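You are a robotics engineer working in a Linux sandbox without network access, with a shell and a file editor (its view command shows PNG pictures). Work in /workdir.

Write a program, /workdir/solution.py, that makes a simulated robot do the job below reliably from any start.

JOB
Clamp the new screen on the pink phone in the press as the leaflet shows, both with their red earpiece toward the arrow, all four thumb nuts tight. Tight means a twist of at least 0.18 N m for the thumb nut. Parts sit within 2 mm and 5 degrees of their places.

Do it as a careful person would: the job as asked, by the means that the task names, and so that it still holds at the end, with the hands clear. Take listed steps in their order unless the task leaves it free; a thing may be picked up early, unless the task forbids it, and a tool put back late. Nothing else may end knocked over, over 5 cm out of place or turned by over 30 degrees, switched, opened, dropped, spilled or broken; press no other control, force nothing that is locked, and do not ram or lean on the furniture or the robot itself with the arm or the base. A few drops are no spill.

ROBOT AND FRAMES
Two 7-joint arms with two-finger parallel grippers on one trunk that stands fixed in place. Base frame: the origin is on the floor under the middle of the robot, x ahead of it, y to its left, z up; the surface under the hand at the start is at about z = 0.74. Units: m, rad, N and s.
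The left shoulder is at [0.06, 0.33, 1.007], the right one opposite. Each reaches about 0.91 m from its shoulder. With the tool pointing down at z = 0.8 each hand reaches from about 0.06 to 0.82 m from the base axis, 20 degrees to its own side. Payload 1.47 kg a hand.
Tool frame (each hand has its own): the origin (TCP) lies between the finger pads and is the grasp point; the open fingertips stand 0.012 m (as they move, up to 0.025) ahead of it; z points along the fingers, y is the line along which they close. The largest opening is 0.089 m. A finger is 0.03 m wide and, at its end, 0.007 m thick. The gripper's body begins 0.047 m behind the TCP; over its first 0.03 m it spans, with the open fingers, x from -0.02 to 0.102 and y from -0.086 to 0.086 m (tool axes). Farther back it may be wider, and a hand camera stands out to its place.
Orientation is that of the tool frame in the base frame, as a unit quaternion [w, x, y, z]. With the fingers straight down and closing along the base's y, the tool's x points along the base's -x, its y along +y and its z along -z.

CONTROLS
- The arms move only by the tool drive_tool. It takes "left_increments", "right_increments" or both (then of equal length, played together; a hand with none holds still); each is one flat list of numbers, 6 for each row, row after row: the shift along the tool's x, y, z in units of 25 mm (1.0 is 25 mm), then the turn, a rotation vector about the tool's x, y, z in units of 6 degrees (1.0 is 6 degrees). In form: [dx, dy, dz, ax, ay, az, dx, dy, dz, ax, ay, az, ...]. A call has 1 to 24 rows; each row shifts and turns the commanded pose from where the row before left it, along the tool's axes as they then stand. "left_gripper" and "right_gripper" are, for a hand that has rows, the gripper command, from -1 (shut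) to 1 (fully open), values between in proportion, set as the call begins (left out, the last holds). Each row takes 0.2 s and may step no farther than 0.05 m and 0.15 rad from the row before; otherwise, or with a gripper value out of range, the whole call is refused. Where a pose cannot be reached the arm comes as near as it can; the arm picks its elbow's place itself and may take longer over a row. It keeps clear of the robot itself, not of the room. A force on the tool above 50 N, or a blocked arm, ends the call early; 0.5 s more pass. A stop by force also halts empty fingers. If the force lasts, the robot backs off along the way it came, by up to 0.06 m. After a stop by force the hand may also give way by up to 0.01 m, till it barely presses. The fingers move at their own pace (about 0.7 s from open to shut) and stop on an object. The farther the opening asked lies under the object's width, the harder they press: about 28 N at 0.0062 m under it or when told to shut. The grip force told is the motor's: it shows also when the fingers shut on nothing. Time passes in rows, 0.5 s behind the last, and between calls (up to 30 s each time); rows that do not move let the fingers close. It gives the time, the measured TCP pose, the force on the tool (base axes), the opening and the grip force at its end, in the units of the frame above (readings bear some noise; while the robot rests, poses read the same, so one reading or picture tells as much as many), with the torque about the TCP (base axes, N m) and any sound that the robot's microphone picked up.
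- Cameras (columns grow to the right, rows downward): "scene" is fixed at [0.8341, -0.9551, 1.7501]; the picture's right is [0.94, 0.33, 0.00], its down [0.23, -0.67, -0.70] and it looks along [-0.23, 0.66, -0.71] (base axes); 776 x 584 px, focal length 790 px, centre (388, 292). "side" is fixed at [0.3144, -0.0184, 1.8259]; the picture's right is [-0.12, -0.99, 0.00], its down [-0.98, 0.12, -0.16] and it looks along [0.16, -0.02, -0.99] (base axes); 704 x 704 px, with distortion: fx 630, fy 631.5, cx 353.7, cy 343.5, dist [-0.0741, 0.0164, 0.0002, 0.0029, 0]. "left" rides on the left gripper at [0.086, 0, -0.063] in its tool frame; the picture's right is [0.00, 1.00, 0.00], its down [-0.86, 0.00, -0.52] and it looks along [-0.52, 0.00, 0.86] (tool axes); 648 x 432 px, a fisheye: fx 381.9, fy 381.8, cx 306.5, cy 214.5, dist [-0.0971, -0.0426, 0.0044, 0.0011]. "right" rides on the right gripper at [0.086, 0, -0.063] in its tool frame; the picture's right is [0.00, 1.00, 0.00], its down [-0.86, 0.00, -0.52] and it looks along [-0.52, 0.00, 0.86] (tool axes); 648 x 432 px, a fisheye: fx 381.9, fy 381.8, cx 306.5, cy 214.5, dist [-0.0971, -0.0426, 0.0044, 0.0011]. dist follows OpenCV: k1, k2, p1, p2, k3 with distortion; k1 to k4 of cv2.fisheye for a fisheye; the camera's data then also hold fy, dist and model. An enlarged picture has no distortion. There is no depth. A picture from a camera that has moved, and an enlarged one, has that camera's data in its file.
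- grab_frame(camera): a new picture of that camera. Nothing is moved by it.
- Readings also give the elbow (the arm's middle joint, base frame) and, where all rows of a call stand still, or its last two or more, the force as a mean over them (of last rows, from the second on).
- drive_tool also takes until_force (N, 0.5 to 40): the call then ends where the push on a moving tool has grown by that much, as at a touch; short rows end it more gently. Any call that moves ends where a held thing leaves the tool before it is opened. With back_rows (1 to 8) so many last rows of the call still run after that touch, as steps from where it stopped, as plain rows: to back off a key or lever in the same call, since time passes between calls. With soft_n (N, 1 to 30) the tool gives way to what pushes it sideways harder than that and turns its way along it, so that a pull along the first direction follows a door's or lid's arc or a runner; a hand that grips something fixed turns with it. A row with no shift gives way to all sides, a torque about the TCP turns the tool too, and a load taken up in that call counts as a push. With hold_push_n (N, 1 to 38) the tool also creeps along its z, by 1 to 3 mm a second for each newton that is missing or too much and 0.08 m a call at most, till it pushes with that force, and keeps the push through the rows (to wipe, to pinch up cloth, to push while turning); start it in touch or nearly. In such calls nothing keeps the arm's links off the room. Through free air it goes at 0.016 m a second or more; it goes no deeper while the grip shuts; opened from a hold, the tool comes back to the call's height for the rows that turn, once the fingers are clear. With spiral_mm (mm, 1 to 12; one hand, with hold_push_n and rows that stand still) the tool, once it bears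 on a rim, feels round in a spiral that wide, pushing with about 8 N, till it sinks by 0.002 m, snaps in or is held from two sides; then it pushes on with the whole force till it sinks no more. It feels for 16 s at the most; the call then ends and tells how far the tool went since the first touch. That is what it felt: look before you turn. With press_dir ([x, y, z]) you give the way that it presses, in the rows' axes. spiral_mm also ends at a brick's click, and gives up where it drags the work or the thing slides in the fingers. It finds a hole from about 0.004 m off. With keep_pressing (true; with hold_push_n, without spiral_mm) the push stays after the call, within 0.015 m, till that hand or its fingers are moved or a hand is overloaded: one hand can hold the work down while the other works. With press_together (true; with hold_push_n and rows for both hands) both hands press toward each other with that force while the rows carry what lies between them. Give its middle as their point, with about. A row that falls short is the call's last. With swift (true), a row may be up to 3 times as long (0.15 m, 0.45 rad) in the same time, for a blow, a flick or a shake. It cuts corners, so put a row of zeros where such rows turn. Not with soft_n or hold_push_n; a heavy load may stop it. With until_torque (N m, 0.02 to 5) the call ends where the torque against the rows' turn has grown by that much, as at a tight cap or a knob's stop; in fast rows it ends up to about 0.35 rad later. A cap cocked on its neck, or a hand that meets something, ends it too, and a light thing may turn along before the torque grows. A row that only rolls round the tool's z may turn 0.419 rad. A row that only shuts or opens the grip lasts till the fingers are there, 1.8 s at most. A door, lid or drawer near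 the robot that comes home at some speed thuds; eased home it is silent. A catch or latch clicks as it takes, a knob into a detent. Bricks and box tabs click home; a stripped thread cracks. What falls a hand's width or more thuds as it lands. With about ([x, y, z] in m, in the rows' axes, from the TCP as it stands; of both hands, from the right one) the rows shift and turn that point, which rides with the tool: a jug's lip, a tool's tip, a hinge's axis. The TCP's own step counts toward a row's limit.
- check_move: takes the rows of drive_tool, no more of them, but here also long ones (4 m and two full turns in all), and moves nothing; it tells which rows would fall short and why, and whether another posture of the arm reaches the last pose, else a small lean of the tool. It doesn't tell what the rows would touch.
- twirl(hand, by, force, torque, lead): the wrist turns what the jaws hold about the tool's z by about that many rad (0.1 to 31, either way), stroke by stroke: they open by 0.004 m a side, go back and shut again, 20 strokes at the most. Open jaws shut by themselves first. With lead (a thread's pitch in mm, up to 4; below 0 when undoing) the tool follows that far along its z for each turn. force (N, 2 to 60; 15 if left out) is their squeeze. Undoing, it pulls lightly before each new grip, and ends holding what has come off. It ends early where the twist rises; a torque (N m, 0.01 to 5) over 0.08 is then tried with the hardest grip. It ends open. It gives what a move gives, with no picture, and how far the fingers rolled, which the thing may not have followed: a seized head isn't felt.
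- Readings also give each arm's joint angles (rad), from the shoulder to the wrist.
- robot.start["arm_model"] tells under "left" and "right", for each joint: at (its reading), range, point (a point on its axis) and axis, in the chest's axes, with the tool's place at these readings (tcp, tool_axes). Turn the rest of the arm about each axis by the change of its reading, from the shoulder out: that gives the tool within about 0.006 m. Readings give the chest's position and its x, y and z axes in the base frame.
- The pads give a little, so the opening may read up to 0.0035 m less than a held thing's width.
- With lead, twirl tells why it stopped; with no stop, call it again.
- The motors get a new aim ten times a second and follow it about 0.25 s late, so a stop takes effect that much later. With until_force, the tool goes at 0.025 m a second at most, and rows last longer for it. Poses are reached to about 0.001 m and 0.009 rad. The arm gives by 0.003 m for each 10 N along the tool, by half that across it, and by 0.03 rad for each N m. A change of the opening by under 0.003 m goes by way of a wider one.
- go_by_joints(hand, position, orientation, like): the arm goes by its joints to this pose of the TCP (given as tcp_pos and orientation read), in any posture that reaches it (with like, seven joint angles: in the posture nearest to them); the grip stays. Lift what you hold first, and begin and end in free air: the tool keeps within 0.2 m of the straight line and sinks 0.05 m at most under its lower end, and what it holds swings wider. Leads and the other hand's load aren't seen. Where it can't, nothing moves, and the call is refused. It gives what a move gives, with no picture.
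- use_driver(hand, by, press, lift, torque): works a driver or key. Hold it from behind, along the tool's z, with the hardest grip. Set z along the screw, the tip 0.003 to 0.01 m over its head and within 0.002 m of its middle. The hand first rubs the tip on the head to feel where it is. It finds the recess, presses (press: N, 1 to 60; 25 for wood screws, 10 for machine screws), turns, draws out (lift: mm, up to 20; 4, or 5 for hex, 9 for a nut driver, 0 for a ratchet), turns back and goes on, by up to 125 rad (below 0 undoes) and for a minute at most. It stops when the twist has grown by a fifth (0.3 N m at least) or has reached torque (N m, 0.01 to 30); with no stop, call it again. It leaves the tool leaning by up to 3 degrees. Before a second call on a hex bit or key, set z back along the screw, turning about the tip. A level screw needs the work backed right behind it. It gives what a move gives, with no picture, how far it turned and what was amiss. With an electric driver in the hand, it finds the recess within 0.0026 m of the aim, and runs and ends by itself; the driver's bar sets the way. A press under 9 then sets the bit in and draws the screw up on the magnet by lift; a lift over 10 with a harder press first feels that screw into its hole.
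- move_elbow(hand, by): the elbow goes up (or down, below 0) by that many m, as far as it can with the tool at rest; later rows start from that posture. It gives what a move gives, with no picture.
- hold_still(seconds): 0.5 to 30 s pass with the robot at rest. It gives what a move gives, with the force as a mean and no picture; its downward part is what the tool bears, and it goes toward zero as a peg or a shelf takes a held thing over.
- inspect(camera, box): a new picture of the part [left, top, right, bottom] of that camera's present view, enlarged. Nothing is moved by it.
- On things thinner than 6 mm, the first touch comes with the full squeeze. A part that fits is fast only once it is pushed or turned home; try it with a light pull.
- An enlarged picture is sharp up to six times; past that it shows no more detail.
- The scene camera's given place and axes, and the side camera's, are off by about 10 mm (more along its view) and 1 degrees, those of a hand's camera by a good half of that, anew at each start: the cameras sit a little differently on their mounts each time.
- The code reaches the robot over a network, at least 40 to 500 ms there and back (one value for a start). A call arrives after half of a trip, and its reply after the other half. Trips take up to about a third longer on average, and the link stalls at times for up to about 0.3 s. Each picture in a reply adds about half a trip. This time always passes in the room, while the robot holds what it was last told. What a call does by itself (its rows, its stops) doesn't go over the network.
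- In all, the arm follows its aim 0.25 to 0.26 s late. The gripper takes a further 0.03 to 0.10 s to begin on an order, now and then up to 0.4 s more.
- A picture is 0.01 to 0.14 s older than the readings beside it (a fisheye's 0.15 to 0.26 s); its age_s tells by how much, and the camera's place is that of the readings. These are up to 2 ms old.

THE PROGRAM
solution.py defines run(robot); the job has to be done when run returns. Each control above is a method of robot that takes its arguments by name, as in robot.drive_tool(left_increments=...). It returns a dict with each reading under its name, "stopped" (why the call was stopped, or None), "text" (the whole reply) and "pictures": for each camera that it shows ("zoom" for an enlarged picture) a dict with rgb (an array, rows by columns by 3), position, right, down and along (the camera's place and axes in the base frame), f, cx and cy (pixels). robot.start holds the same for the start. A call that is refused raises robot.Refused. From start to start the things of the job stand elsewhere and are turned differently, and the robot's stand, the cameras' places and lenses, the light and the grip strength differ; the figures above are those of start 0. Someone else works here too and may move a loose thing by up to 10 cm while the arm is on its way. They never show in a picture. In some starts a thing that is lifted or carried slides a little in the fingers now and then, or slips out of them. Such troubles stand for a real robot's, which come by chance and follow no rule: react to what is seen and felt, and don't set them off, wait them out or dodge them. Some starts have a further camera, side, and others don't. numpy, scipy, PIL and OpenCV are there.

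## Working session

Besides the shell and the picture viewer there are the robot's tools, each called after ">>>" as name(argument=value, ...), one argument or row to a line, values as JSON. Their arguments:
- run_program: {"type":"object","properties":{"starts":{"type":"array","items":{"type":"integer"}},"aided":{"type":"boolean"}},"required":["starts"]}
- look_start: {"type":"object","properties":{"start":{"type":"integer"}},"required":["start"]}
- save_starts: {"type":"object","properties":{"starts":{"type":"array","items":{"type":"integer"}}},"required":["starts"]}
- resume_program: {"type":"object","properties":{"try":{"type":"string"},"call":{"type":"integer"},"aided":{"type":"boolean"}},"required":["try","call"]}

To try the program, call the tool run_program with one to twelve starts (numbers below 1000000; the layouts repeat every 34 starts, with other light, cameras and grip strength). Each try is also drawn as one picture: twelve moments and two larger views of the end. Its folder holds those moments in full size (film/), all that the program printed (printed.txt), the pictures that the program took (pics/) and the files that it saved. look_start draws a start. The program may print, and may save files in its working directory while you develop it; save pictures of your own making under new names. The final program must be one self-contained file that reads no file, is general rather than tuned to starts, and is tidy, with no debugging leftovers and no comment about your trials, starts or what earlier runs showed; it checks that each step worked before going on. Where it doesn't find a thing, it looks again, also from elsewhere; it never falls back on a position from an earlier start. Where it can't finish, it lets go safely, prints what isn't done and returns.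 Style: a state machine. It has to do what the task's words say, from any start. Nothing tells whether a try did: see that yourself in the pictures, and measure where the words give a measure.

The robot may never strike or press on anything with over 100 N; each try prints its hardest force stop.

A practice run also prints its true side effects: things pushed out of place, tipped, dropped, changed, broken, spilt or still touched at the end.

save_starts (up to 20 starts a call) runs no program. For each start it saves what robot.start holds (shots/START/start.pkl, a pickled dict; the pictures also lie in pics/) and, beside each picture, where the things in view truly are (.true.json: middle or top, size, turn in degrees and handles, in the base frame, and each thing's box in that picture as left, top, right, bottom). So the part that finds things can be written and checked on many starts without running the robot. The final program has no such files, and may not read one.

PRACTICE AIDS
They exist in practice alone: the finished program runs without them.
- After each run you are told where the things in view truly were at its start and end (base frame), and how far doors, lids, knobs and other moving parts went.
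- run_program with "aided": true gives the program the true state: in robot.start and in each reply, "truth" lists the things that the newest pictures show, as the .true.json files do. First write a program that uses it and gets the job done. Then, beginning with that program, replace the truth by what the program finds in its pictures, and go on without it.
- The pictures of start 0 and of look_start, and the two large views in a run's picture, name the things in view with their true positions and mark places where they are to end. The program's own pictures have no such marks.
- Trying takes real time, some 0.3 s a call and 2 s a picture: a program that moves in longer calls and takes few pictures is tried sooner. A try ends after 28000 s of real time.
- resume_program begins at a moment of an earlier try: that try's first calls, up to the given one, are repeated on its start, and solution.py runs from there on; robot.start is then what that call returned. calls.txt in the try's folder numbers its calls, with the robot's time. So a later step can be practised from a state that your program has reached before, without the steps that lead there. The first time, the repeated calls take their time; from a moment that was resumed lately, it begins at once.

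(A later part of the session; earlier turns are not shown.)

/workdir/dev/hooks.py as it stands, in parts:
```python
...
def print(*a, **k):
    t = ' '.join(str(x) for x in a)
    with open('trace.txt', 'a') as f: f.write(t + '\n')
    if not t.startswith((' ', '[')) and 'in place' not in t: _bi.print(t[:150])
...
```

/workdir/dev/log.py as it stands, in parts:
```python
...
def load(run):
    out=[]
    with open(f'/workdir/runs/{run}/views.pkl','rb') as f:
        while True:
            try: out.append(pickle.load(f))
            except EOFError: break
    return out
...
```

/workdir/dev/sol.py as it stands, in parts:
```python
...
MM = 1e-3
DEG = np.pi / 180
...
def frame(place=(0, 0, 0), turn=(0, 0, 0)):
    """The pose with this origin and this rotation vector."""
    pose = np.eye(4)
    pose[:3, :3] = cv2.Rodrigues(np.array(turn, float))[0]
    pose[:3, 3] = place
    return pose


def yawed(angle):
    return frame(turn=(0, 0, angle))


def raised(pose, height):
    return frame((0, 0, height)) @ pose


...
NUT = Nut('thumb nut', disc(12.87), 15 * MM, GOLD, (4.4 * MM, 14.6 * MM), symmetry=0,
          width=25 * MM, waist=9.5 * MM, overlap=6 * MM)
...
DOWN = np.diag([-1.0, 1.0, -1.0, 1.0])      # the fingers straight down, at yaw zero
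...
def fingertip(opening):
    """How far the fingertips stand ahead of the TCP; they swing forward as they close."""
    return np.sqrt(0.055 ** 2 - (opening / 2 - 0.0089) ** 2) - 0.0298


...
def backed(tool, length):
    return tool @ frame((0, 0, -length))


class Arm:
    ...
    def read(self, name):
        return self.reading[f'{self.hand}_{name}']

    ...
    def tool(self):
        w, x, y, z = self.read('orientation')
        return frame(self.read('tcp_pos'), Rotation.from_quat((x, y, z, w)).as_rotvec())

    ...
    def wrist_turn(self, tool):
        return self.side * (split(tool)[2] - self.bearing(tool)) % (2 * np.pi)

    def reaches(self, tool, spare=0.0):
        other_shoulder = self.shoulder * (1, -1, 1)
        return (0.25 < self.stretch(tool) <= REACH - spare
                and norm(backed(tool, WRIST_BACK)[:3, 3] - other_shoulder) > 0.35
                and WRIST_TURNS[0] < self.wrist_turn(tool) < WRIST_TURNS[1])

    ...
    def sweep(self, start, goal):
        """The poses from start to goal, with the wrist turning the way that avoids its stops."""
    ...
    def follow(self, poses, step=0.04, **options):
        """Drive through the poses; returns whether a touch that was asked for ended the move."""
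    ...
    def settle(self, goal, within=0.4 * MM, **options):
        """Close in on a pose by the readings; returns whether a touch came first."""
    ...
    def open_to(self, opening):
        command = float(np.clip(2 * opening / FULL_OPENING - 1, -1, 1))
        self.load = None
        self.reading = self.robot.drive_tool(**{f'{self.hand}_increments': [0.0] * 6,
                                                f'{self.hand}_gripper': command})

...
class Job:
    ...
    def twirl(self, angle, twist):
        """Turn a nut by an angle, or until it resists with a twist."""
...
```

View /workdir/v/s31.png

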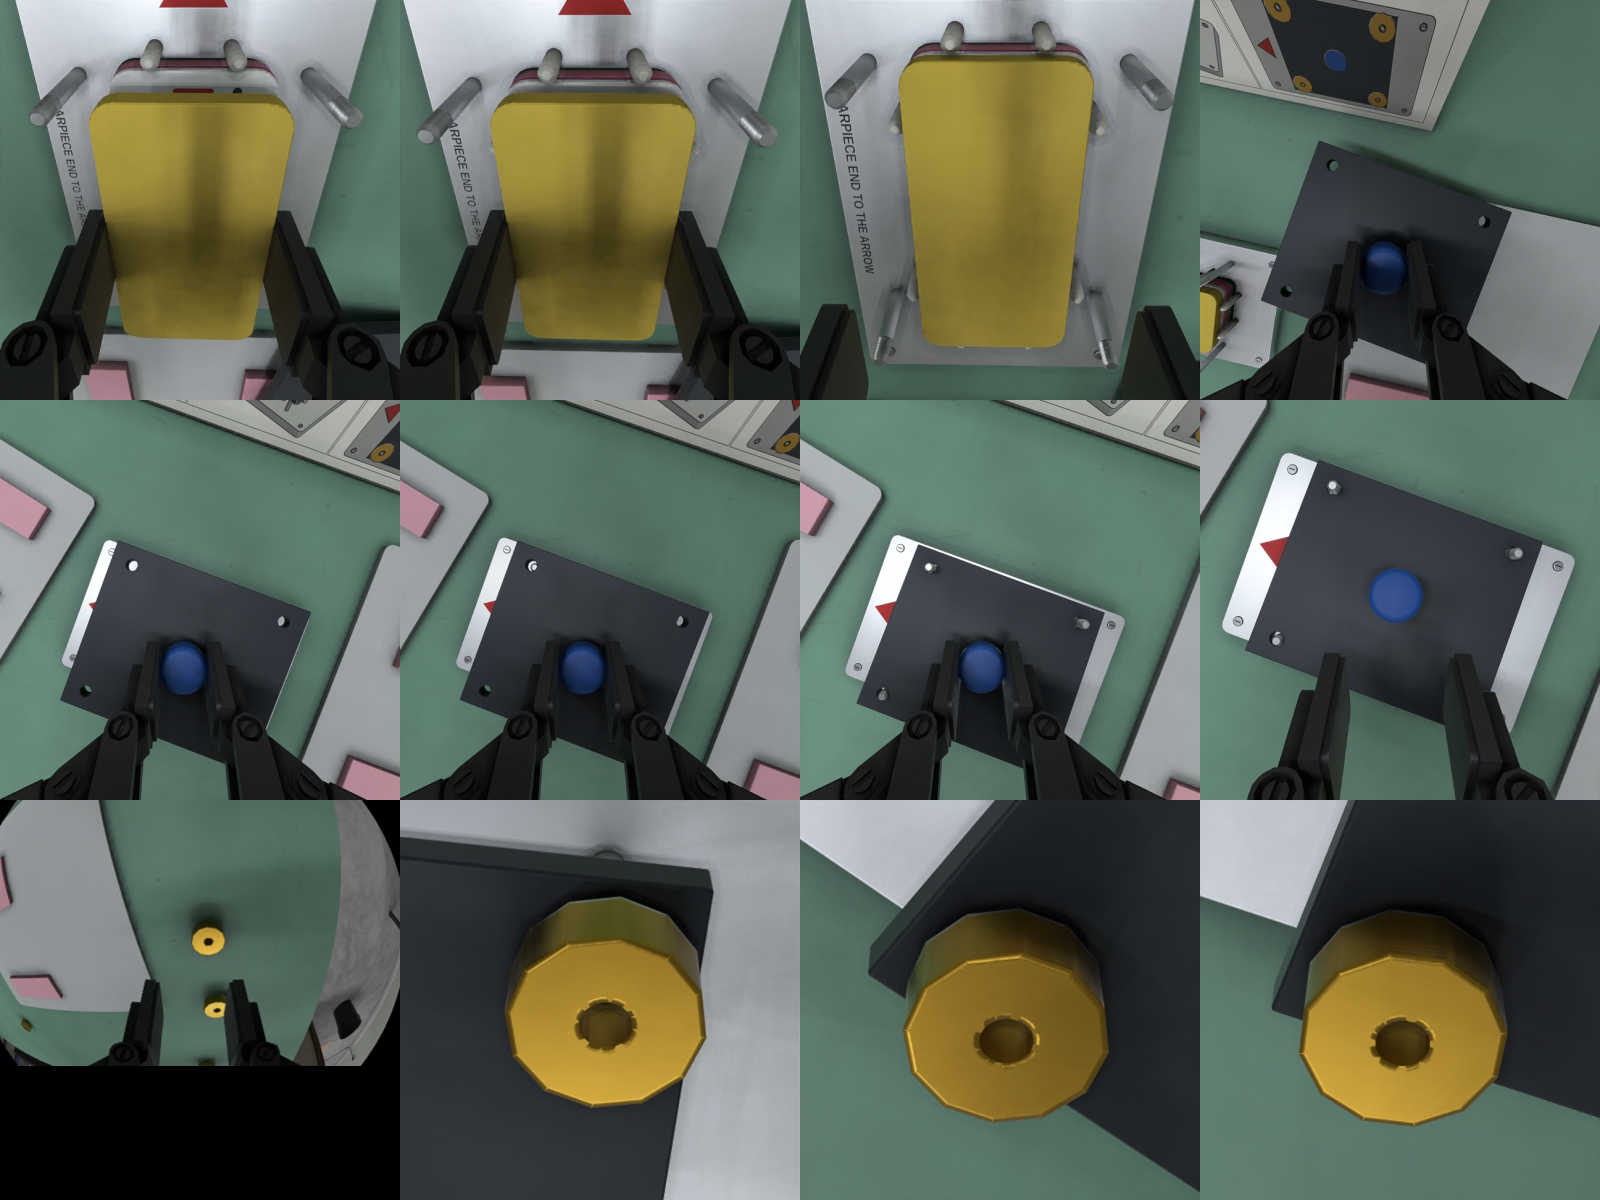

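```bash
cd /workdir; cp solution.py /workdir/dev/final_v7.py; cat > solution.py <<'EOF'
def run(robot):
    print(robot.start['text'][:900])
    for cam in ('right', 'scene'):
        r = robot.grab_frame(camera=cam)
        for t in r.get('truth', []):
            if any(k in t['name'] for k in ('plate', 'foam', 'nut')):
                print(cam, {k: t[k] for k in t if k in ('name', 'centre', 'yaw', 'tilt', 'size', 'top')})
EOF
```

```text
(no output)
```

>>> resume_program(
  try="026_start31",
  call=226,
  aided=true,
)

```text
start 31: the program ran to its end; ended at 353 s after 2 calls; force stops 0; side effects: sp plate is still touched; picture: runs/027_start31/film.png
truly, at the start (base frame, m): green silicone pad middle [0.652, 0.223, 0.755], turned -103.0 degrees; open pink phone middle [0.742, 0.205, 0.757], turned -98.0 degrees; new screen middle [0.562, 0.242, 0.754], turned -103.0 degrees; yellow foam pad middle [0.615, -0.235, 0.757], turned -88.0 degrees; pressure plate middle [0.798, -0.185, 0.768], turned -98.0 degrees; thumb nut middle [0.511, -0.106, 0.747], turned 153.0 degrees; thumb nut middle [0.653, -0.457, 0.747], turned 56.0 degrees; thumb nut middle [0.418, -0.427, 0.747], turned 141.0 degrees; thumb nut middle [0.57, -0.456, 0.747], turned -88.0 degrees; long parts board middle [0.652, 0.223, 0.746], turned -102.0 degrees; square parts board middle [0.7, -0.275, 0.746], turned -90.0 degrees
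truly, at the end (base frame, m): green silicone pad middle [0.679, -0.005, 0.754], turned 90.0 degrees; open pink phone middle [0.68, -0.005, 0.761], turned -90.0 degrees; new screen middle [0.68, -0.005, 0.766], turned -90.0 degrees; yellow foam pad middle [0.68, -0.005, 0.773], turned -90.0 degrees; pressure plate middle [0.681, -0.004, 0.794], turned -90.0 degrees; thumb nut middle [0.511, -0.106, 0.747], turned 153.0 degrees; thumb nut middle [0.653, -0.457, 0.747], turned 56.0 degrees; thumb nut middle [0.418, -0.427, 0.747], turned 141.0 degrees; thumb nut middle [0.57, -0.456, 0.747], turned -88.0 degrees; headphone jack middle [0.602, 0.628, 0.756], turned -91.0 degrees; earpiece middle [0.664, 0.628, 0.756], turned -91.0 degrees; long parts board middle [0.652, 0.223, 0.746], turned -102.0 degrees; square parts board middle [0.7, -0.275, 0.746], turned -90.0 degrees; fingerprint reader middle [0.726, 0.628, 0.755], turned -92.0 degrees; leaflet middle [0.974, 0.001, 0.873], turned -90.0 degrees; narrow parts board middle [0.695, 0.69, 0.746], turned -90.0 degrees
clock: 351.9
left_tcp_pos: [0.5603, 0.5213, 0.9483]
left_orientation: [0.001, 1.0, 0.001, 0.0]
left_wrist_force: [-0.8, 0.3, -0.1]
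left_mean force: [0.09, -0.15, 0.08]
left_ft_torque: [0.0, 0.02, -0.01]
left_opening: 0.0669
left_grip_force: 0.1
left_joint angles: [-0.037, 0.25, -0.365, 1.801, 0.101, 1.11, -0.435]
left_elbow: [0.1788, 0.3531, 1.2791]
right_tcp_pos: [0.6721, -0.0082, 0.8199]
right_orientation: [-0.055, 0.952, 0.164, 0.253]
right_wrist_force: [-0.2, -0.9, 5.5]
right_mean force: [0.78, -0.63, 3.61]
right_ft_torque: [0.21, 0.09, 0.07]
right_opening: 0.026
right_grip_force: 27.8
right_joint angles: [1.03, 0.784, -0.585, 1.705, 0.871, 0.323, -0.424]
right_elbow: [0.2057, -0.1408, 1.1849]
right joints allow a turn about the tool's z of: [3.665, -4.014]
chest position: [-0.0002, 0.0001, 1.0071]
chest axes: [[1.0, 0.0, 0.0002], [0.0, 1.0, 0.0], [-0.0002, 0.0, 1.0]]
right {'name': 'yellow foam pad', 'centre': [0.68, -0.005, 0.773], 'size': [0.118, 0.058, 0.008], 'yaw': -90.0, 'tilt': 4}
right {'name': 'pressure plate', 'centre': [0.681, -0.004, 0.794], 'size': [0.132, 0.112, 0.034], 'yaw': -90.0, 'tilt': 4}
right {'name': 'thumb nut', 'centre': [0.511, -0.106, 0.747], 'size': [0.026, 0.026, 0.015], 'yaw': 153.0, 'tilt': 0}
right {'name': 'thumb nut', 'centre': [0.653, -0.457, 0.747], 'size': [0.026, 0.026, 0.015], 'yaw': 56.0, 'tilt': 0}
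right {'name': 'thumb nut', 'centre': [0.418, -0.427, 0.747], 'size': [0.026, 0.026, 0.015], 'yaw': 141.0, 'tilt': 0}
right {'name': 'thumb nut', 'centre': [0.57, -0.456, 0.747], 'size': [0.026, 0.026, 0.015], 'yaw': -88.0, 'tilt': 0}
scene {'name': 'yellow foam pad', 'centre': [0.68, -0.005, 0.773], 'size': [0.118, 0.058, 0.008], 'yaw': -90.0, 'tilt': 3}
scene {'name': 'pressure plate', 'centre': [0.681, -0.004, 0.794], 'size': [0.132, 0.112, 0.034], 'yaw': -90.0, 'tilt': 4}
scene {'name': 'thumb nut', 'centre': [0.511, -0.106, 0.747], 'size': [0.026, 0.026, 0.015], 'yaw': 153.0, 'tilt': 0}
scene {'name': 'thumb nut', 'centre': [0.653, -0.457, 0.747], 'size': [0.026, 0.026, 0.015], 'yaw': 56.0, 'tilt': 0}
scene {'name': 'thumb nut', 'centre': [0.418, -0.427, 0.747], 'size': [0.026, 0.026, 0.015], 'yaw': 141.0, 'tilt': 0}
scene {'name': 'thumb nut', 'centre': [0.57, -0.456, 0.747], 'size': [0.026, 0.026, 0.015], 'yaw': -88.0, 'tilt': 0}
```

>>> resume_program(
  try="026_start31",
  call=232,
  aided=true,
)

```text
start 31: the program ran to its end; ended at 362 s after 2 calls; force stops 0; side effects: none; picture: runs/028_start31/film.png
truly, at the start (base frame, m): green silicone pad middle [0.652, 0.223, 0.755], turned -103.0 degrees; open pink phone middle [0.742, 0.205, 0.757], turned -98.0 degrees; new screen middle [0.562, 0.242, 0.754], turned -103.0 degrees; yellow foam pad middle [0.615, -0.235, 0.757], turned -88.0 degrees; pressure plate middle [0.798, -0.185, 0.768], turned -98.0 degrees; thumb nut middle [0.511, -0.106, 0.747], turned 153.0 degrees; thumb nut middle [0.653, -0.457, 0.747], turned 56.0 degrees; thumb nut middle [0.418, -0.427, 0.747], turned 141.0 degrees; thumb nut middle [0.57, -0.456, 0.747], turned -88.0 degrees; long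 parts board middle [0.652, 0.223, 0.746], turned -102.0 degrees; square parts board middle [0.7, -0.275, 0.746], turned -90.0 degrees
truly, at the end (base frame, m): green silicone pad middle [0.679, -0.005, 0.754], turned 90.0 degrees; open pink phone middle [0.68, -0.005, 0.761], turned -90.0 degrees; pressure plate middle [0.681, -0.004, 0.794], turned -90.0 degrees; thumb nut middle [0.511, -0.106, 0.747], turned 153.0 degrees; thumb nut middle [0.653, -0.457, 0.747], turned 56.0 degrees; thumb nut middle [0.418, -0.427, 0.747], turned 141.0 degrees; thumb nut middle [0.57, -0.456, 0.747], turned -88.0 degrees; headphone jack middle [0.602, 0.628, 0.756], turned -91.0 degrees; earpiece middle [0.664, 0.628, 0.756], turned -91.0 degrees; long parts board middle [0.652, 0.223, 0.746], turned -102.0 degrees; fingerprint reader middle [0.726, 0.628, 0.755], turned -92.0 degrees; square parts board middle [0.7, -0.275, 0.746], turned -90.0 degrees; narrow parts board middle [0.695, 0.69, 0.746], turned -90.0 degrees; selfie camera middle [0.788, 0.628, 0.756], turned -91.0 degrees; leaflet middle [0.974, 0.001, 0.873], turned -90.0 degrees
1.44 times; it has an f, cx and cy of its own
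right {'name': 'pressure plate', 'centre': [0.681, -0.004, 0.794], 'size': [0.132, 0.112, 0.034], 'yaw': -90.0, 'tilt': 3}
right {'name': 'thumb nut', 'centre': [0.511, -0.106, 0.747], 'size': [0.026, 0.026, 0.015], 'yaw': 153.0, 'tilt': 0}
right {'name': 'thumb nut', 'centre': [0.653, -0.457, 0.747], 'size': [0.026, 0.026, 0.015], 'yaw': 56.0, 'tilt': 0}
right {'name': 'thumb nut', 'centre': [0.418, -0.427, 0.747], 'size': [0.026, 0.026, 0.015], 'yaw': 141.0, 'tilt': 0}
right {'name': 'thumb nut', 'centre': [0.57, -0.456, 0.747], 'size': [0.026, 0.026, 0.015], 'yaw': -88.0, 'tilt': 0}
scene {'name': 'pressure plate', 'centre': [0.681, -0.004, 0.794], 'size': [0.132, 0.112, 0.034], 'yaw': -90.0, 'tilt': 3}
scene {'name': 'thumb nut', 'centre': [0.511, -0.106, 0.747], 'size': [0.026, 0.026, 0.015], 'yaw': 153.0, 'tilt': 0}
scene {'name': 'thumb nut', 'centre': [0.653, -0.457, 0.747], 'size': [0.026, 0.026, 0.015], 'yaw': 56.0, 'tilt': 0}
scene {'name': 'thumb nut', 'centre': [0.418, -0.427, 0.747], 'size': [0.026, 0.026, 0.015], 'yaw': 141.0, 'tilt': 0}
scene {'name': 'thumb nut', 'centre': [0.57, -0.456, 0.747], 'size': [0.026, 0.026, 0.015], 'yaw': -88.0, 'tilt': 0}
```

>>> resume_program(
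  try="026_start31",
  call=199,
  aided=true,
)

```text
start 31: the program ran to its end; ended at 307 s after 2 calls; force stops 0; side effects: none; picture: runs/029_start31/film.png
truly, at the start (base frame, m): green silicone pad middle [0.652, 0.223, 0.755], turned -103.0 degrees; open pink phone middle [0.742, 0.205, 0.757], turned -98.0 degrees; new screen middle [0.562, 0.242, 0.754], turned -103.0 degrees; yellow foam pad middle [0.615, -0.235, 0.757], turned -88.0 degrees; pressure plate middle [0.798, -0.185, 0.768], turned -98.0 degrees; thumb nut middle [0.511, -0.106, 0.747], turned 153.0 degrees; thumb nut middle [0.653, -0.457, 0.747], turned 56.0 degrees; thumb nut middle [0.418, -0.427, 0.747], turned 141.0 degrees; thumb nut middle [0.57, -0.456, 0.747], turned -88.0 degrees; long parts board middle [0.652, 0.223, 0.746], turned -102.0 degrees; square parts board middle [0.7, -0.275, 0.746], turned -90.0 degrees
truly, at the end (base frame, m): green silicone pad middle [0.679, -0.005, 0.754], turned 90.0 degrees; open pink phone middle [0.68, -0.005, 0.761], turned -90.0 degrees; new screen middle [0.68, -0.005, 0.766], turned -90.0 degrees; yellow foam pad middle [0.679, -0.006, 0.772], turned -90.0 degrees; pressure plate middle [0.798, -0.185, 0.768], turned -98.0 degrees; thumb nut middle [0.511, -0.106, 0.747], turned 153.0 degrees; thumb nut middle [0.653, -0.457, 0.747], turned 56.0 degrees; thumb nut middle [0.418, -0.427, 0.747], turned 141.0 degrees; thumb nut middle [0.57, -0.456, 0.747], turned -88.0 degrees; headphone jack middle [0.602, 0.628, 0.756], turned -91.0 degrees; earpiece middle [0.664, 0.628, 0.756], turned -91.0 degrees; long parts board middle [0.652, 0.223, 0.746], turned -102.0 degrees; fingerprint reader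 middle [0.726, 0.628, 0.755], turned -92.0 degrees; square parts board middle [0.7, -0.275, 0.746], turned -90.0 degrees; leaflet middle [0.974, 0.001, 0.873], turned -90.0 degrees; narrow parts board middle [0.695, 0.69, 0.746], turned -90.0 degrees
1.99 times; it has an f, cx and cy of its own
right {'name': 'yellow foam pad', 'centre': [0.679, -0.006, 0.772], 'size': [0.118, 0.058, 0.008], 'yaw': -90.0, 'tilt': 0}
right {'name': 'pressure plate', 'centre': [0.798, -0.185, 0.768], 'size': [0.132, 0.112, 0.034], 'yaw': -98.0, 'tilt': 8}
right {'name': 'thumb nut', 'centre': [0.511, -0.106, 0.747], 'size': [0.026, 0.026, 0.015], 'yaw': 153.0, 'tilt': 0}
right {'name': 'thumb nut', 'centre': [0.653, -0.457, 0.747], 'size': [0.026, 0.026, 0.015], 'yaw': 56.0, 'tilt': 0}
right {'name': 'thumb nut', 'centre': [0.418, -0.427, 0.747], 'size': [0.026, 0.026, 0.015], 'yaw': 141.0, 'tilt': 0}
right {'name': 'thumb nut', 'centre': [0.57, -0.456, 0.747], 'size': [0.026, 0.026, 0.015], 'yaw': -88.0, 'tilt': 0}
scene {'name': 'yellow foam pad', 'centre': [0.679, -0.006, 0.772], 'size': [0.118, 0.058, 0.008], 'yaw': -90.0, 'tilt': 0}
scene {'name': 'pressure plate', 'centre': [0.798, -0.185, 0.768], 'size': [0.132, 0.112, 0.034], 'yaw': -98.0, 'tilt': 8}
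scene {'name': 'thumb nut', 'centre': [0.511, -0.106, 0.747], 'size': [0.026, 0.026, 0.015], 'yaw': 153.0, 'tilt': 0}
scene {'name': 'thumb nut', 'centre': [0.653, -0.457, 0.747], 'size': [0.026, 0.026, 0.015], 'yaw': 56.0, 'tilt': 0}
scene {'name': 'thumb nut', 'centre': [0.418, -0.427, 0.747], 'size': [0.026, 0.026, 0.015], 'yaw': 141.0, 'tilt': 0}
scene {'name': 'thumb nut', 'centre': [0.57, -0.456, 0.747], 'size': [0.026, 0.026, 0.015], 'yaw': -88.0, 'tilt': 0}
```

>>> resume_program(
  try="026_start31",
  call=225,
  aided=true,
)

```text
start 31: the program ran to its end; ended at 350 s after 2 calls; force stops 0; side effects: sp plate is still touched; picture: runs/030_start31/film.png
truly, at the start (base frame, m): green silicone pad middle [0.652, 0.223, 0.755], turned -103.0 degrees; open pink phone middle [0.742, 0.205, 0.757], turned -98.0 degrees; new screen middle [0.562, 0.242, 0.754], turned -103.0 degrees; yellow foam pad middle [0.615, -0.235, 0.757], turned -88.0 degrees; pressure plate middle [0.798, -0.185, 0.768], turned -98.0 degrees; thumb nut middle [0.511, -0.106, 0.747], turned 153.0 degrees; thumb nut middle [0.653, -0.457, 0.747], turned 56.0 degrees; thumb nut middle [0.418, -0.427, 0.747], turned 141.0 degrees; thumb nut middle [0.57, -0.456, 0.747], turned -88.0 degrees; long parts board middle [0.652, 0.223, 0.746], turned -102.0 degrees; square parts board middle [0.7, -0.275, 0.746], turned -90.0 degrees
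truly, at the end (base frame, m): green silicone pad middle [0.679, -0.005, 0.754], turned 90.0 degrees; open pink phone middle [0.68, -0.005, 0.761], turned -90.0 degrees; yellow foam pad middle [0.679, -0.005, 0.772], turned -90.0 degrees; pressure plate middle [0.68, -0.004, 0.795], turned -90.0 degrees; thumb nut middle [0.511, -0.106, 0.747], turned 153.0 degrees; thumb nut middle [0.653, -0.457, 0.747], turned 56.0 degrees; thumb nut middle [0.418, -0.427, 0.747], turned 141.0 degrees; thumb nut middle [0.57, -0.456, 0.747], turned -88.0 degrees; headphone jack middle [0.602, 0.628, 0.756], turned -91.0 degrees; earpiece middle [0.664, 0.628, 0.756], turned -91.0 degrees; long parts board middle [0.652, 0.223, 0.746], turned -102.0 degrees; square parts board middle [0.7, -0.275, 0.746], turned -90.0 degrees; fingerprint reader middle [0.726, 0.628, 0.755], turned -92.0 degrees; leaflet middle [0.974, 0.001, 0.873], turned -90.0 degrees; narrow parts board middle [0.695, 0.69, 0.746], turned -90.0 degrees; selfie camera middle [0.788, 0.628, 0.756], turned -91.0 degrees
clock: 349.6
left_tcp_pos: [0.5604, 0.5214, 0.9481]
left_orientation: [0.001, 1.0, 0.001, 0.0]
left_wrist_force: [-0.8, 0.3, -0.1]
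left_ft_torque: [0.01, -0.03, 0.01]
left_opening: 0.0668
left_grip_force: 0.1
left_joint angles: [-0.037, 0.25, -0.365, 1.801, 0.101, 1.11, -0.435]
left_elbow: [0.1783, 0.3544, 1.2801]
right_tcp_pos: [0.6717, -0.008, 0.8202]
right_orientation: [-0.053, 0.952, 0.164, 0.254]
right_wrist_force: [2.2, -0.6, 0.3]
right_ft_torque: [0.16, 0.0, 0.06]
right_opening: 0.0256
right_grip_force: 28.2
right_joint angles: [1.038, 0.785, -0.593, 1.709, 0.869, 0.321, -0.417]
right_elbow: [0.2066, -0.1415, 1.1846]
right joints allow a turn about the tool's z of: [3.665, -4.014]
chest position: [0.0, 0.0001, 1.0071]
chest axes: [[1.0, 0.0, 0.0], [0.0, 1.0, 0.0], [0.0, 0.0, 1.0]]
stopped in row 11 (right hand): the force on the tool changed by as much as was asked; the commanded 
right {'name': 'yellow foam pad', 'centre': [0.679, -0.005, 0.772], 'size': [0.118, 0.058, 0.008], 'yaw': -90.0, 'tilt': 0}
right {'name': 'pressure plate', 'centre': [0.68, -0.004, 0.795], 'size': [0.132, 0.112, 0.034], 'yaw': -90.0, 'tilt': 3}
right {'name': 'thumb nut', 'centre': [0.511, -0.106, 0.747], 'size': [0.026, 0.026, 0.015], 'yaw': 153.0, 'tilt': 0}
right {'name': 'thumb nut', 'centre': [0.653, -0.457, 0.747], 'size': [0.026, 0.026, 0.015], 'yaw': 56.0, 'tilt': 0}
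right {'name': 'thumb nut', 'centre': [0.418, -0.427, 0.747], 'size': [0.026, 0.026, 0.015], 'yaw': 141.0, 'tilt': 0}
right {'name': 'thumb nut', 'centre': [0.57, -0.456, 0.747], 'size': [0.026, 0.026, 0.015], 'yaw': -88.0, 'tilt': 0}
scene {'name': 'yellow foam pad', 'centre': [0.679, -0.005, 0.772], 'size': [0.118, 0.058, 0.008], 'yaw': -90.0, 'tilt': 0}
scene {'name': 'pressure plate', 'centre': [0.68, -0.004, 0.795], 'size': [0.132, 0.112, 0.034], 'yaw': -90.0, 'tilt': 3}
scene {'name': 'thumb nut', 'centre': [0.511, -0.106, 0.747], 'size': [0.026, 0.026, 0.015], 'yaw': 153.0, 'tilt': 0}
scene {'name': 'thumb nut', 'centre': [0.653, -0.457, 0.747], 'size': [0.026, 0.026, 0.015], 'yaw': 56.0, 'tilt': 0}
scene {'name': 'thumb nut', 'centre': [0.418, -0.427, 0.747], 'size': [0.026, 0.026, 0.015], 'yaw': 141.0, 'tilt': 0}
scene {'name': 'thumb nut', 'centre': [0.57, -0.456, 0.747], 'size': [0.026, 0.026, 0.015], 'yaw': -88.0, 'tilt': 0}
```

>>> resume_program(
  try="026_start31",
  call=317,
  aided=true,
)

```text
start 31: the program ran to its end; ended at 655 s after 2 calls; force stops 0; side effects: none; picture: runs/031_start31/film.png
truly, at the start (base frame, m): green silicone pad middle [0.652, 0.223, 0.755], turned -103.0 degrees; open pink phone middle [0.742, 0.205, 0.757], turned -98.0 degrees; new screen middle [0.562, 0.242, 0.754], turned -103.0 degrees; yellow foam pad middle [0.615, -0.235, 0.757], turned -88.0 degrees; pressure plate middle [0.798, -0.185, 0.768], turned -98.0 degrees; thumb nut middle [0.511, -0.106, 0.747], turned 153.0 degrees; thumb nut middle [0.653, -0.457, 0.747], turned 56.0 degrees; thumb nut middle [0.418, -0.427, 0.747], turned 141.0 degrees; thumb nut middle [0.57, -0.456, 0.747], turned -88.0 degrees; long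 parts board middle [0.652, 0.223, 0.746], turned -102.0 degrees; square parts board middle [0.7, -0.275, 0.746], turned -90.0 degrees
truly, at the end (base frame, m): green silicone pad middle [0.679, -0.005, 0.754], turned 90.0 degrees; open pink phone middle [0.68, -0.005, 0.761], turned -90.0 degrees; pressure plate middle [0.681, -0.004, 0.794], turned -90.0 degrees; thumb nut middle [0.511, -0.106, 0.747], turned 153.0 degrees; thumb nut middle [0.724, -0.057, 0.792], turned 28.0 degrees; thumb nut middle [0.418, -0.427, 0.747], turned 141.0 degrees; thumb nut middle [0.636, 0.047, 0.796], turned -89.0 degrees; long parts board middle [0.652, 0.223, 0.746], turned -102.0 degrees; headphone jack middle [0.602, 0.628, 0.756], turned -91.0 degrees; earpiece middle [0.664, 0.628, 0.756], turned -91.0 degrees; fingerprint reader middle [0.726, 0.628, 0.755], turned -92.0 degrees; narrow parts board middle [0.695, 0.69, 0.746], turned -90.0 degrees; selfie camera middle [0.788, 0.628, 0.756], turned -91.0 degrees; leaflet middle [0.974, 0.001, 0.873], turned -90.0 degrees; square parts board middle [0.7, -0.275, 0.746], turned -90.0 degrees
clock: 654.5
left_tcp_pos: [0.5604, 0.5213, 0.9482]
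left_orientation: [0.001, 1.0, 0.001, 0.0]
left_wrist_force: [-0.8, 0.3, -0.1]
left_mean force: [0.12, -0.21, 0.1]
left_ft_torque: [0.0, 0.02, -0.01]
left_opening: 0.0669
left_grip_force: 0.1
left_joint angles: [-0.038, 0.25, -0.361, 1.801, 0.099, 1.11, -0.435]
left_elbow: [0.1788, 0.3531, 1.2791]
right_tcp_pos: [0.6363, 0.0473, 0.8772]
right_orientation: [0.004, 0.944, 0.331, -0.002]
right_wrist_force: [0.8, 0.6, -0.1]
right_mean force: [0.05, 0.18, 0.06]
right_ft_torque: [-0.02, 0.01, 0.01]
right_opening: 0.034
right_grip_force: 0.0
right_joint angles: [0.497, 0.92, 0.168, 0.935, -0.145, 1.302, -0.033]
right_elbow: [0.2867, -0.1958, 1.1459]
chest position: [0.0, 0.0001, 1.0071]
chest axes: [[1.0, 0.0, 0.0], [0.0, 1.0, 0.0], [0.0, 0.0, 1.0]]
right {'name': 'pressure plate', 'centre': [0.681, -0.004, 0.794], 'size': [0.132, 0.112, 0.034], 'yaw': -90.0, 'tilt': 3}
right {'name': 'thumb nut', 'centre': [0.511, -0.106, 0.747], 'size': [0.026, 0.026, 0.015], 'yaw': 153.0, 'tilt': 0}
right {'name': 'thumb nut', 'centre': [0.724, -0.057, 0.792], 'size': [0.026, 0.026, 0.015], 'yaw': 28.0, 'tilt': 0}
right {'name': 'thumb nut', 'centre': [0.418, -0.427, 0.747], 'size': [0.026, 0.026, 0.015], 'yaw': 141.0, 'tilt': 0}
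right {'name': 'thumb nut', 'centre': [0.636, 0.047, 0.796], 'size': [0.026, 0.026, 0.015], 'yaw': -89.0, 'tilt': 0}
scene {'name': 'pressure plate', 'centre': [0.681, -0.004, 0.794], 'size': [0.132, 0.112, 0.034], 'yaw': -90.0, 'tilt': 3}
scene {'name': 'thumb nut', 'centre': [0.511, -0.106, 0.747], 'size': [0.026, 0.026, 0.015], 'yaw': 153.0, 'tilt': 0}
scene {'name': 'thumb nut', 'centre': [0.724, -0.057, 0.792], 'size': [0.026, 0.026, 0.015], 'yaw': 28.0, 'tilt': 0}
scene {'name': 'thumb nut', 'centre': [0.418, -0.427, 0.747], 'size': [0.026, 0.026, 0.015], 'yaw': 141.0, 'tilt': 0}
scene {'name': 'thumb nut', 'centre': [0.636, 0.047, 0.796], 'size': [0.026, 0.026, 0.015], 'yaw': -89.0, 'tilt': 0}
```

```bash
cd /workdir; md5sum dev/final_v7.py; cat solution.py; ls dev; ls runs | tail -8
```

```text
a3ce3b438b460ac07865a24f0f2a5f90  dev/final_v7.py
def run(robot):
    print(robot.start['text'][:900])
    for cam in ('right', 'scene'):
        r = robot.grab_frame(camera=cam)
        for t in r.get('truth', []):
            if any(k in t['name'] for k in ('plate', 'foam', 'nut')):
                print(cam, {k: t[k] for k in t if k in ('name', 'centre', 'yaw', 'tilt', 'size', 'top')})
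audit.py
ba.py
ba_grab.pkl
ba_zoom.pkl
cal0.pkl
cases.py
drop.py
drops.pkl
elev.pkl
elev2.pkl
exp_base.py
exp_dims.py
final_v7.py
geo.py
hooks.py
log.py
mk_nuts.py
nuts.pkl
off.py
resume.py
rig.py
sol.py
t1.py
t2.py
t3.py
t_248.py
t_cal.py
t_close.py
t_dims.py
t_drop.py
t_elev.py
t_fit.py
t_gold.py
t_leaf.py
t_nut.py
t_nut2.py
t_nut3.py
t_nut4.py
t_nut5.py
t_out.py
t_ov.py
t_pics.py
t_plan.py
t_plan2.py
t_plate.py
t_search.py
t_show.py
t_slide.py
t_tw.py
t_var.py
t_why.py
t_zone.py
t_zone2.py
026_start53
026_start54
026_start55
027_start31
028_start31
029_start31
030_start31
031_start31
```

>>> resume_program(
  try="026_start31",
  call=224,
  aided=true,
)

```text
start 31: the program ran to its end; ended at 346 s after 2 calls; force stops 0; side effects: sp plate is still touched; picture: runs/032_start31/film.png
truly, at the start (base frame, m): green silicone pad middle [0.652, 0.223, 0.755], turned -103.0 degrees; open pink phone middle [0.742, 0.205, 0.757], turned -98.0 degrees; new screen middle [0.562, 0.242, 0.754], turned -103.0 degrees; yellow foam pad middle [0.615, -0.235, 0.757], turned -88.0 degrees; pressure plate middle [0.798, -0.185, 0.768], turned -98.0 degrees; thumb nut middle [0.511, -0.106, 0.747], turned 153.0 degrees; thumb nut middle [0.653, -0.457, 0.747], turned 56.0 degrees; thumb nut middle [0.418, -0.427, 0.747], turned 141.0 degrees; thumb nut middle [0.57, -0.456, 0.747], turned -88.0 degrees; long parts board middle [0.652, 0.223, 0.746], turned -102.0 degrees; square parts board middle [0.7, -0.275, 0.746], turned -90.0 degrees
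truly, at the end (base frame, m): green silicone pad middle [0.679, -0.005, 0.754], turned 90.0 degrees; open pink phone middle [0.68, -0.005, 0.761], turned -90.0 degrees; yellow foam pad middle [0.679, -0.006, 0.772], turned -90.0 degrees; pressure plate middle [0.68, -0.005, 0.811], turned -91.0 degrees; thumb nut middle [0.511, -0.106, 0.747], turned 153.0 degrees; thumb nut middle [0.653, -0.457, 0.747], turned 56.0 degrees; thumb nut middle [0.418, -0.427, 0.747], turned 141.0 degrees; thumb nut middle [0.57, -0.456, 0.747], turned -88.0 degrees; headphone jack middle [0.602, 0.628, 0.756], turned -91.0 degrees; earpiece middle [0.664, 0.628, 0.756], turned -91.0 degrees; long parts board middle [0.652, 0.223, 0.746], turned -102.0 degrees; fingerprint reader middle [0.726, 0.628, 0.755], turned -92.0 degrees; square parts board middle [0.7, -0.275, 0.746], turned -90.0 degrees; leaflet middle [0.974, 0.001, 0.873], turned -90.0 degrees; narrow parts board middle [0.695, 0.69, 0.746], turned -90.0 degrees; selfie camera middle [0.788, 0.628, 0.756], turned -91.0 degrees
0.90 times; it has an f, cx and cy of its own
right {'name': 'yellow foam pad', 'centre': [0.679, -0.006, 0.772], 'size': [0.118, 0.058, 0.008], 'yaw': -90.0, 'tilt': 0}
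right {'name': 'pressure plate', 'centre': [0.68, -0.005, 0.811], 'size': [0.132, 0.112, 0.034], 'yaw': -91.0, 'tilt': 0}
right {'name': 'thumb nut', 'centre': [0.511, -0.106, 0.747], 'size': [0.026, 0.026, 0.015], 'yaw': 153.0, 'tilt': 0}
right {'name': 'thumb nut', 'centre': [0.653, -0.457, 0.747], 'size': [0.026, 0.026, 0.015], 'yaw': 56.0, 'tilt': 0}
right {'name': 'thumb nut', 'centre': [0.418, -0.427, 0.747], 'size': [0.026, 0.026, 0.015], 'yaw': 141.0, 'tilt': 0}
right {'name': 'thumb nut', 'centre': [0.57, -0.456, 0.747], 'size': [0.026, 0.026, 0.015], 'yaw': -88.0, 'tilt': 0}
scene {'name': 'yellow foam pad', 'centre': [0.679, -0.006, 0.772], 'size': [0.118, 0.058, 0.008], 'yaw': -90.0, 'tilt': 0}
scene {'name': 'pressure plate', 'centre': [0.68, -0.005, 0.811], 'size': [0.132, 0.112, 0.034], 'yaw': -91.0, 'tilt': 0}
scene {'name': 'thumb nut', 'centre': [0.511, -0.106, 0.747], 'size': [0.026, 0.026, 0.015], 'yaw': 153.0, 'tilt': 0}
scene {'name': 'thumb nut', 'centre': [0.653, -0.457, 0.747], 'size': [0.026, 0.026, 0.015], 'yaw': 56.0, 'tilt': 0}
scene {'name': 'thumb nut', 'centre': [0.418, -0.427, 0.747], 'size': [0.026, 0.026, 0.015], 'yaw': 141.0, 'tilt': 0}
scene {'name': 'thumb nut', 'centre': [0.57, -0.456, 0.747], 'size': [0.026, 0.026, 0.015], 'yaw': -88.0, 'tilt': 0}
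```

```bash
cd /workdir; cat > dev/probe.py <<'EOF'


# ================================================================ probe helpers
import pickle as _pk
np.set_printoptions(suppress=True, precision=4, linewidth=200)
class _R:
    def __init__(s, robot, n):
        st = dict(_pk.load(open(f'/workdir/shots/{n % 34}/start.pkl', 'rb'))); now = robot.hold_still(seconds=0.5)
        for k in now:
            if k != 'pictures': st[k] = now[k]
        s._r, s.start, s.Refused = robot, st, robot.Refused
    def __getattr__(s, n): return getattr(s._r, n)
def truth(robot, label, cam='scene'):
    r = robot.grab_frame(camera=cam)
    print(label, [(t['name'][-5:], t['centre'], t['yaw'], t['tilt']) for t in r.get('truth', [])
                  if any(k in t['name'] for k in ('plate', 'foam', 'nut')) and t['centre'][2] > 0.76])
EOF
cat > dev/p1.py <<'EOF'
def run(robot):
    R = _R(robot, 31); a = Arm(R, 'right'); truth(R, 'start')
    t = a.tool.copy(); t[:3, 3] = (0.636, 0.047, 0.796 + 0.002 + fingertip(NUT.width) - 0.005)
    a.open_to(0.0385); a.settle(backed(t, 0.015), 1.5 * MM); print(a.settle(t, 0.5 * MM, step=5 * MM, until_force=5))
    for k in range(4):
        a.reading = R.twirl(hand='right', by=20, force=15, torque=0.28, lead=1)
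        print(a.reading['stopped'], a.reading['fingers rolled'], a.read('tcp_pos')); truth(R, f'twirl {k}')
EOF
cat dev/final_v7.py dev/probe.py dev/p1.py > solution.py
```

```text
(no output)
```

>>> resume_program(
  try="026_start31",
  call=317,
  aided=true,
)

```text
start 31: the program crashed; ended at 655 s after 0 calls; force stops 0; side effects: none; picture: runs/033_start31/film.png
truly, at the start (base frame, m): green silicone pad middle [0.652, 0.223, 0.755], turned -103.0 degrees; open pink phone middle [0.742, 0.205, 0.757], turned -98.0 degrees; new screen middle [0.562, 0.242, 0.754], turned -103.0 degrees; yellow foam pad middle [0.615, -0.235, 0.757], turned -88.0 degrees; pressure plate middle [0.798, -0.185, 0.768], turned -98.0 degrees; thumb nut middle [0.511, -0.106, 0.747], turned 153.0 degrees; thumb nut middle [0.653, -0.457, 0.747], turned 56.0 degrees; thumb nut middle [0.418, -0.427, 0.747], turned 141.0 degrees; thumb nut middle [0.57, -0.456, 0.747], turned -88.0 degrees; long parts board middle [0.652, 0.223, 0.746], turned -102.0 degrees; square parts board middle [0.7, -0.275, 0.746], turned -90.0 degrees
truly, at the end (base frame, m): green silicone pad middle [0.679, -0.005, 0.754], turned 90.0 degrees; open pink phone middle [0.68, -0.005, 0.761], turned -90.0 degrees; pressure plate middle [0.681, -0.004, 0.794], turned -90.0 degrees; thumb nut middle [0.511, -0.106, 0.747], turned 153.0 degrees; thumb nut middle [0.724, -0.057, 0.792], turned 28.0 degrees; thumb nut middle [0.418, -0.427, 0.747], turned 141.0 degrees; thumb nut middle [0.636, 0.047, 0.796], turned -89.0 degrees; long parts board middle [0.652, 0.223, 0.746], turned -102.0 degrees; headphone jack middle [0.602, 0.628, 0.756], turned -91.0 degrees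; earpiece middle [0.664, 0.628, 0.756], turned -91.0 degrees; fingerprint reader middle [0.726, 0.628, 0.755], turned -92.0 degrees; narrow parts board middle [0.695, 0.69, 0.746], turned -90.0 degrees; selfie camera middle [0.788, 0.628, 0.756], turned -91.0 degrees; leaflet middle [0.974, 0.001, 0.873], turned -90.0 degrees; square parts board middle [0.7, -0.275, 0.746], turned -90.0 degrees
Traceback (most recent call last):
  File "solution.py", line 1704, in run
    R = _R(robot, 31); a = Arm(R, 'right'); truth(R, 'start')
  File "solution.py", line 1694, in __init__
    st = dict(_pk.load(open(f'/workdir/shots/{n % 34}/start.pkl', 'rb'))); now = robot.hold_still(seconds=0.5)
                       ~~~~^^^^^^^^^^^^^^^^^^^^^^^^^^^^^^^^^^^^^^^^^^^^
FileNotFoundError: [Errno 2] No such file or directory: '/workdir/shots/31/start.pkl'
```

```bash
cd /workdir; ls shots | tr '\n' ' '; sed -i 's#shots/{n % 34}/start.pkl#shots/0/start.pkl#' dev/probe.py; cat dev/final_v7.py dev/probe.py dev/p1.py > solution.py
```

```text
0 1 10 11 12 13 14 15 16 2 3 4 5 6 7 8 9 
```

>>> resume_program(
  try="026_start31",
  call=317,
  aided=true,
)

```text
start 31: the program ran to its end; ended at 711 s after 13 calls; force stops 0; side effects: none; picture: runs/034_start31/film.png
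truly, at the start (base frame, m): green silicone pad middle [0.652, 0.223, 0.755], turned -103.0 degrees; open pink phone middle [0.742, 0.205, 0.757], turned -98.0 degrees; new screen middle [0.562, 0.242, 0.754], turned -103.0 degrees; yellow foam pad middle [0.615, -0.235, 0.757], turned -88.0 degrees; pressure plate middle [0.798, -0.185, 0.768], turned -98.0 degrees; thumb nut middle [0.511, -0.106, 0.747], turned 153.0 degrees; thumb nut middle [0.653, -0.457, 0.747], turned 56.0 degrees; thumb nut middle [0.418, -0.427, 0.747], turned 141.0 degrees; thumb nut middle [0.57, -0.456, 0.747], turned -88.0 degrees; long parts board middle [0.652, 0.223, 0.746], turned -102.0 degrees; square parts board middle [0.7, -0.275, 0.746], turned -90.0 degrees
truly, at the end (base frame, m): green silicone pad middle [0.679, -0.005, 0.754], turned 90.0 degrees; open pink phone middle [0.68, -0.005, 0.761], turned -90.0 degrees; pressure plate middle [0.681, -0.005, 0.795], turned -90.0 degrees; thumb nut middle [0.511, -0.106, 0.747], turned 153.0 degrees; thumb nut middle [0.724, -0.057, 0.792], turned 28.0 degrees; thumb nut middle [0.418, -0.427, 0.747], turned 141.0 degrees; thumb nut middle [0.636, 0.047, 0.796], turned 155.0 degrees; long parts board middle [0.652, 0.223, 0.746], turned -102.0 degrees; headphone jack middle [0.602, 0.628, 0.756], turned -91.0 degrees; earpiece middle [0.664, 0.628, 0.756], turned -91.0 degrees; fingerprint reader middle [0.726, 0.628, 0.755], turned -92.0 degrees; narrow parts board middle [0.695, 0.69, 0.746], turned -90.0 degrees; selfie camera middle [0.788, 0.628, 0.756], turned -91.0 degrees; leaflet middle [0.974, 0.001, 0.873], turned -90.0 degrees; square parts board middle [0.7, -0.275, 0.746], turned -90.0 degrees
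start [('plate', [0.681, -0.004, 0.794], -90.0, 3), ('b nut', [0.724, -0.057, 0.792], 28.0, 0), ('b nut', [0.636, 0.047, 0.796], -89.0, 0)]
False
the twist at the wrist rose to the torque asked for 1.466 [0.636, 0.0468, 0.8179]
twirl 0 [('plate', [0.681, -0.004, 0.795], -90.0, 3), ('b nut', [0.724, -0.057, 0.792], 28.0, 0), ('b nut', [0.636, 0.047, 0.796], 171.0, 0)]
the twist at the wrist rose to the torque asked for 0.035 [0.6359, 0.0471, 0.8181]
twirl 1 [('plate', [0.681, -0.004, 0.795], -90.0, 3), ('b nut', [0.724, -0.057, 0.792], 28.0, 0), ('b nut', [0.636, 0.047, 0.796], 164.0, 0)]
the twist at the wrist rose to the torque asked for 0.017 [0.636, 0.0472, 0.8181]
twirl 2 [('plate', [0.681, -0.004, 0.795], -90.0, 2), ('b nut', [0.724, -0.057, 0.792], 28.0, 0), ('b nut', [0.636, 0.047, 0.796], 159.0, 0)]
the twist at the wrist rose to the torque asked for 0.017 [0.6358, 0.0475, 0.818]
twirl 3 [('plate', [0.681, -0.005, 0.795], -90.0, 2), ('b nut', [0.724, -0.057, 0.792], 28.0, 0), ('b nut', [0.636, 0.047, 0.796], 155.0, 0)]
```

```bash
cd /workdir; cat > dev/p1.py <<'EOF'
def run(robot):
    R = _R(robot, 31); a = Arm(R, 'right'); truth(R, 'start')
    l = Arm(R, 'left')
    a.follow([backed(a.tool, 0.06)])
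    a.follow(a.sweep(a.tool, a.home))
    target = np.array([0.68, -0.005, 0.772])
    # camera low and to the near side / to the left, fingers open
    l.open_to(0.0889)
    for name, yaw, pitch in (('near', 180, 50), ('nearleft', 135, 50), ('left', 100, 50)):
        turned = yawed(yaw * DEG) @ DOWN @ frame(turn=(0, -pitch * DEG, 0))
        cam = turned @ l.camera.mount
        print(name, cam[:3, 2], turned[:3, 2])
    for name, yaw in (('near', 0), ('left', -80)):
        for pitch in (-45, 45):
            turned = yawed(yaw * DEG) @ DOWN @ frame(turn=(0, pitch * DEG, 0))
            cam = turned @ l.camera.mount
            tool = frame(target - cam[:3, 3] - 0.25 * cam[:3, 2]) @ turned
            print(name, pitch, 'look', cam[:3, 2], 'tool', tool[:3, 3], tool[:3, 2], l.reaches(tool), np.degrees(l.wrist_turn(tool)))
    r = R.grab_frame(camera='scene')
    box = [t for t in r['truth'] if 'plate' in t['name']][0]
    print(box)
    b = box['box']; R.inspect(camera='scene', box=[b[0] - 20, b[1] - 10, b[2] + 20, b[3] + 30])
EOF
cat dev/final_v7.py dev/probe.py dev/p1.py > solution.py
```

```text
(no output)
```

>>> resume_program(
  try="026_start31",
  call=232,
  aided=true,
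)

```text
start 31: the program crashed; ended at 370 s after 6 calls; force stops 0; side effects: none; picture: runs/035_start31/film.png
truly, at the start (base frame, m): green silicone pad middle [0.652, 0.223, 0.755], turned -103.0 degrees; open pink phone middle [0.742, 0.205, 0.757], turned -98.0 degrees; new screen middle [0.562, 0.242, 0.754], turned -103.0 degrees; yellow foam pad middle [0.615, -0.235, 0.757], turned -88.0 degrees; pressure plate middle [0.798, -0.185, 0.768], turned -98.0 degrees; thumb nut middle [0.511, -0.106, 0.747], turned 153.0 degrees; thumb nut middle [0.653, -0.457, 0.747], turned 56.0 degrees; thumb nut middle [0.418, -0.427, 0.747], turned 141.0 degrees; thumb nut middle [0.57, -0.456, 0.747], turned -88.0 degrees; long parts board middle [0.652, 0.223, 0.746], turned -102.0 degrees; square parts board middle [0.7, -0.275, 0.746], turned -90.0 degrees
truly, at the end (base frame, m): green silicone pad middle [0.679, -0.005, 0.754], turned 90.0 degrees; open pink phone middle [0.68, -0.005, 0.761], turned -90.0 degrees; new screen middle [0.68, -0.005, 0.766], turned -90.0 degrees; pressure plate middle [0.681, -0.004, 0.794], turned -90.0 degrees; thumb nut middle [0.511, -0.106, 0.747], turned 153.0 degrees; thumb nut middle [0.653, -0.457, 0.747], turned 56.0 degrees; thumb nut middle [0.418, -0.427, 0.747], turned 141.0 degrees; thumb nut middle [0.57, -0.456, 0.747], turned -88.0 degrees; headphone jack middle [0.602, 0.628, 0.756], turned -91.0 degrees; earpiece middle [0.664, 0.628, 0.756], turned -91.0 degrees; fingerprint reader middle [0.726, 0.628, 0.755], turned -92.0 degrees; narrow parts board middle [0.695, 0.69, 0.746], turned -90.0 degrees; selfie camera middle [0.788, 0.628, 0.756], turned -91.0 degrees; square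 parts board middle [0.7, -0.275, 0.746], turned -90.0 degrees; long parts board middle [0.652, 0.223, 0.746], turned -102.0 degrees
start [('plate', [0.681, -0.004, 0.794], -90.0, 3)]
near [-0.3228  0.0005 -0.9465] [-0.766   0.     -0.6428]
nearleft [-0.2279  0.2286 -0.9465] [-0.5417  0.5417 -0.6428]
left [-0.0556  0.318  -0.9465] [-0.133   0.7544 -0.6428]
near -45 look [ 0.2391 -0.0005 -0.971 ] tool [ 0.6178 -0.1676  0.8472] [ 0.7071  0.     -0.7071] True 52.39357369989193
near 45 look [-0.971  -0.0005 -0.2391] tool [ 0.7552 -0.1676  0.8342] [-0.7071  0.     -0.7071] False 29.782032872042038
left -45 look [ 0.041  -0.2355 -0.971 ] tool [0.5091 0.028  0.8472] [ 0.1228 -0.6964 -0.7071] True 297.2781894104637
left 45 look [-0.1691  0.9562 -0.2391] tool [ 0.533  -0.1073  0.8342] [-0.1228  0.6964 -0.7071] False 330.4381416394876
{'name': 'pressure plate', 'centre': [0.681, -0.004, 0.794], 'size': [0.132, 0.112, 0.034], 'yaw': -90.0, 'tilt': 3, 'foot_top_z': [0.774, 0.815]}
Traceback (most recent call last):
  File "solution.py", line 1724, in run
    b = box['box']; R.inspect(camera='scene', box=[b[0] - 20, b[1] - 10, b[2] + 20, b[3] + 30])
        ~~~^^^^^^^
KeyError: 'box'
```

```bash
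cd /workdir; python3 - <<'EOF'
import re
s=open('dev/probe.py').read()
s=s.replace("        s._r, s.start, s.Refused", "        st['pictures'] = {h: robot.grab_frame(camera=h)['pictures'][h] for h in ('left', 'right')}\n        s._r, s.start, s.Refused")
open('dev/probe.py','w').write(s)
EOF
cat > dev/p1.py <<'EOF'
def run(robot):
    R = _R(robot, 31); a = Arm(R, 'right'); truth(R, 'start')
    a.follow([backed(a.tool, 0.06)])
    a.open_to(0.0889)
    target = np.array([0.68, -0.005, 0.772])
    for yaw in (180, 225):
        turned = yawed(yaw * DEG) @ DOWN @ frame(turn=(0, 48 * DEG, 0))
        cam = turned @ a.camera.mount
        tool = frame(target - cam[:3, 3] - 0.25 * cam[:3, 2]) @ turned
        print('look', cam[:3, 2], 'tool', tool[:3, 3], tool[:3, 2], a.reaches(tool), np.degrees(a.wrist_turn(tool)))
        a.follow(a.sweep(a.tool, raised(tool, 0.06)) + [tool])
        R.hold_still(seconds=0.5)
        R.inspect(camera='right', box=[170, 130, 450, 300])
        a.follow([raised(a.tool, 0.06)])
EOF
cat dev/final_v7.py dev/probe.py dev/p1.py > solution.py
```

```text
(no output)
```

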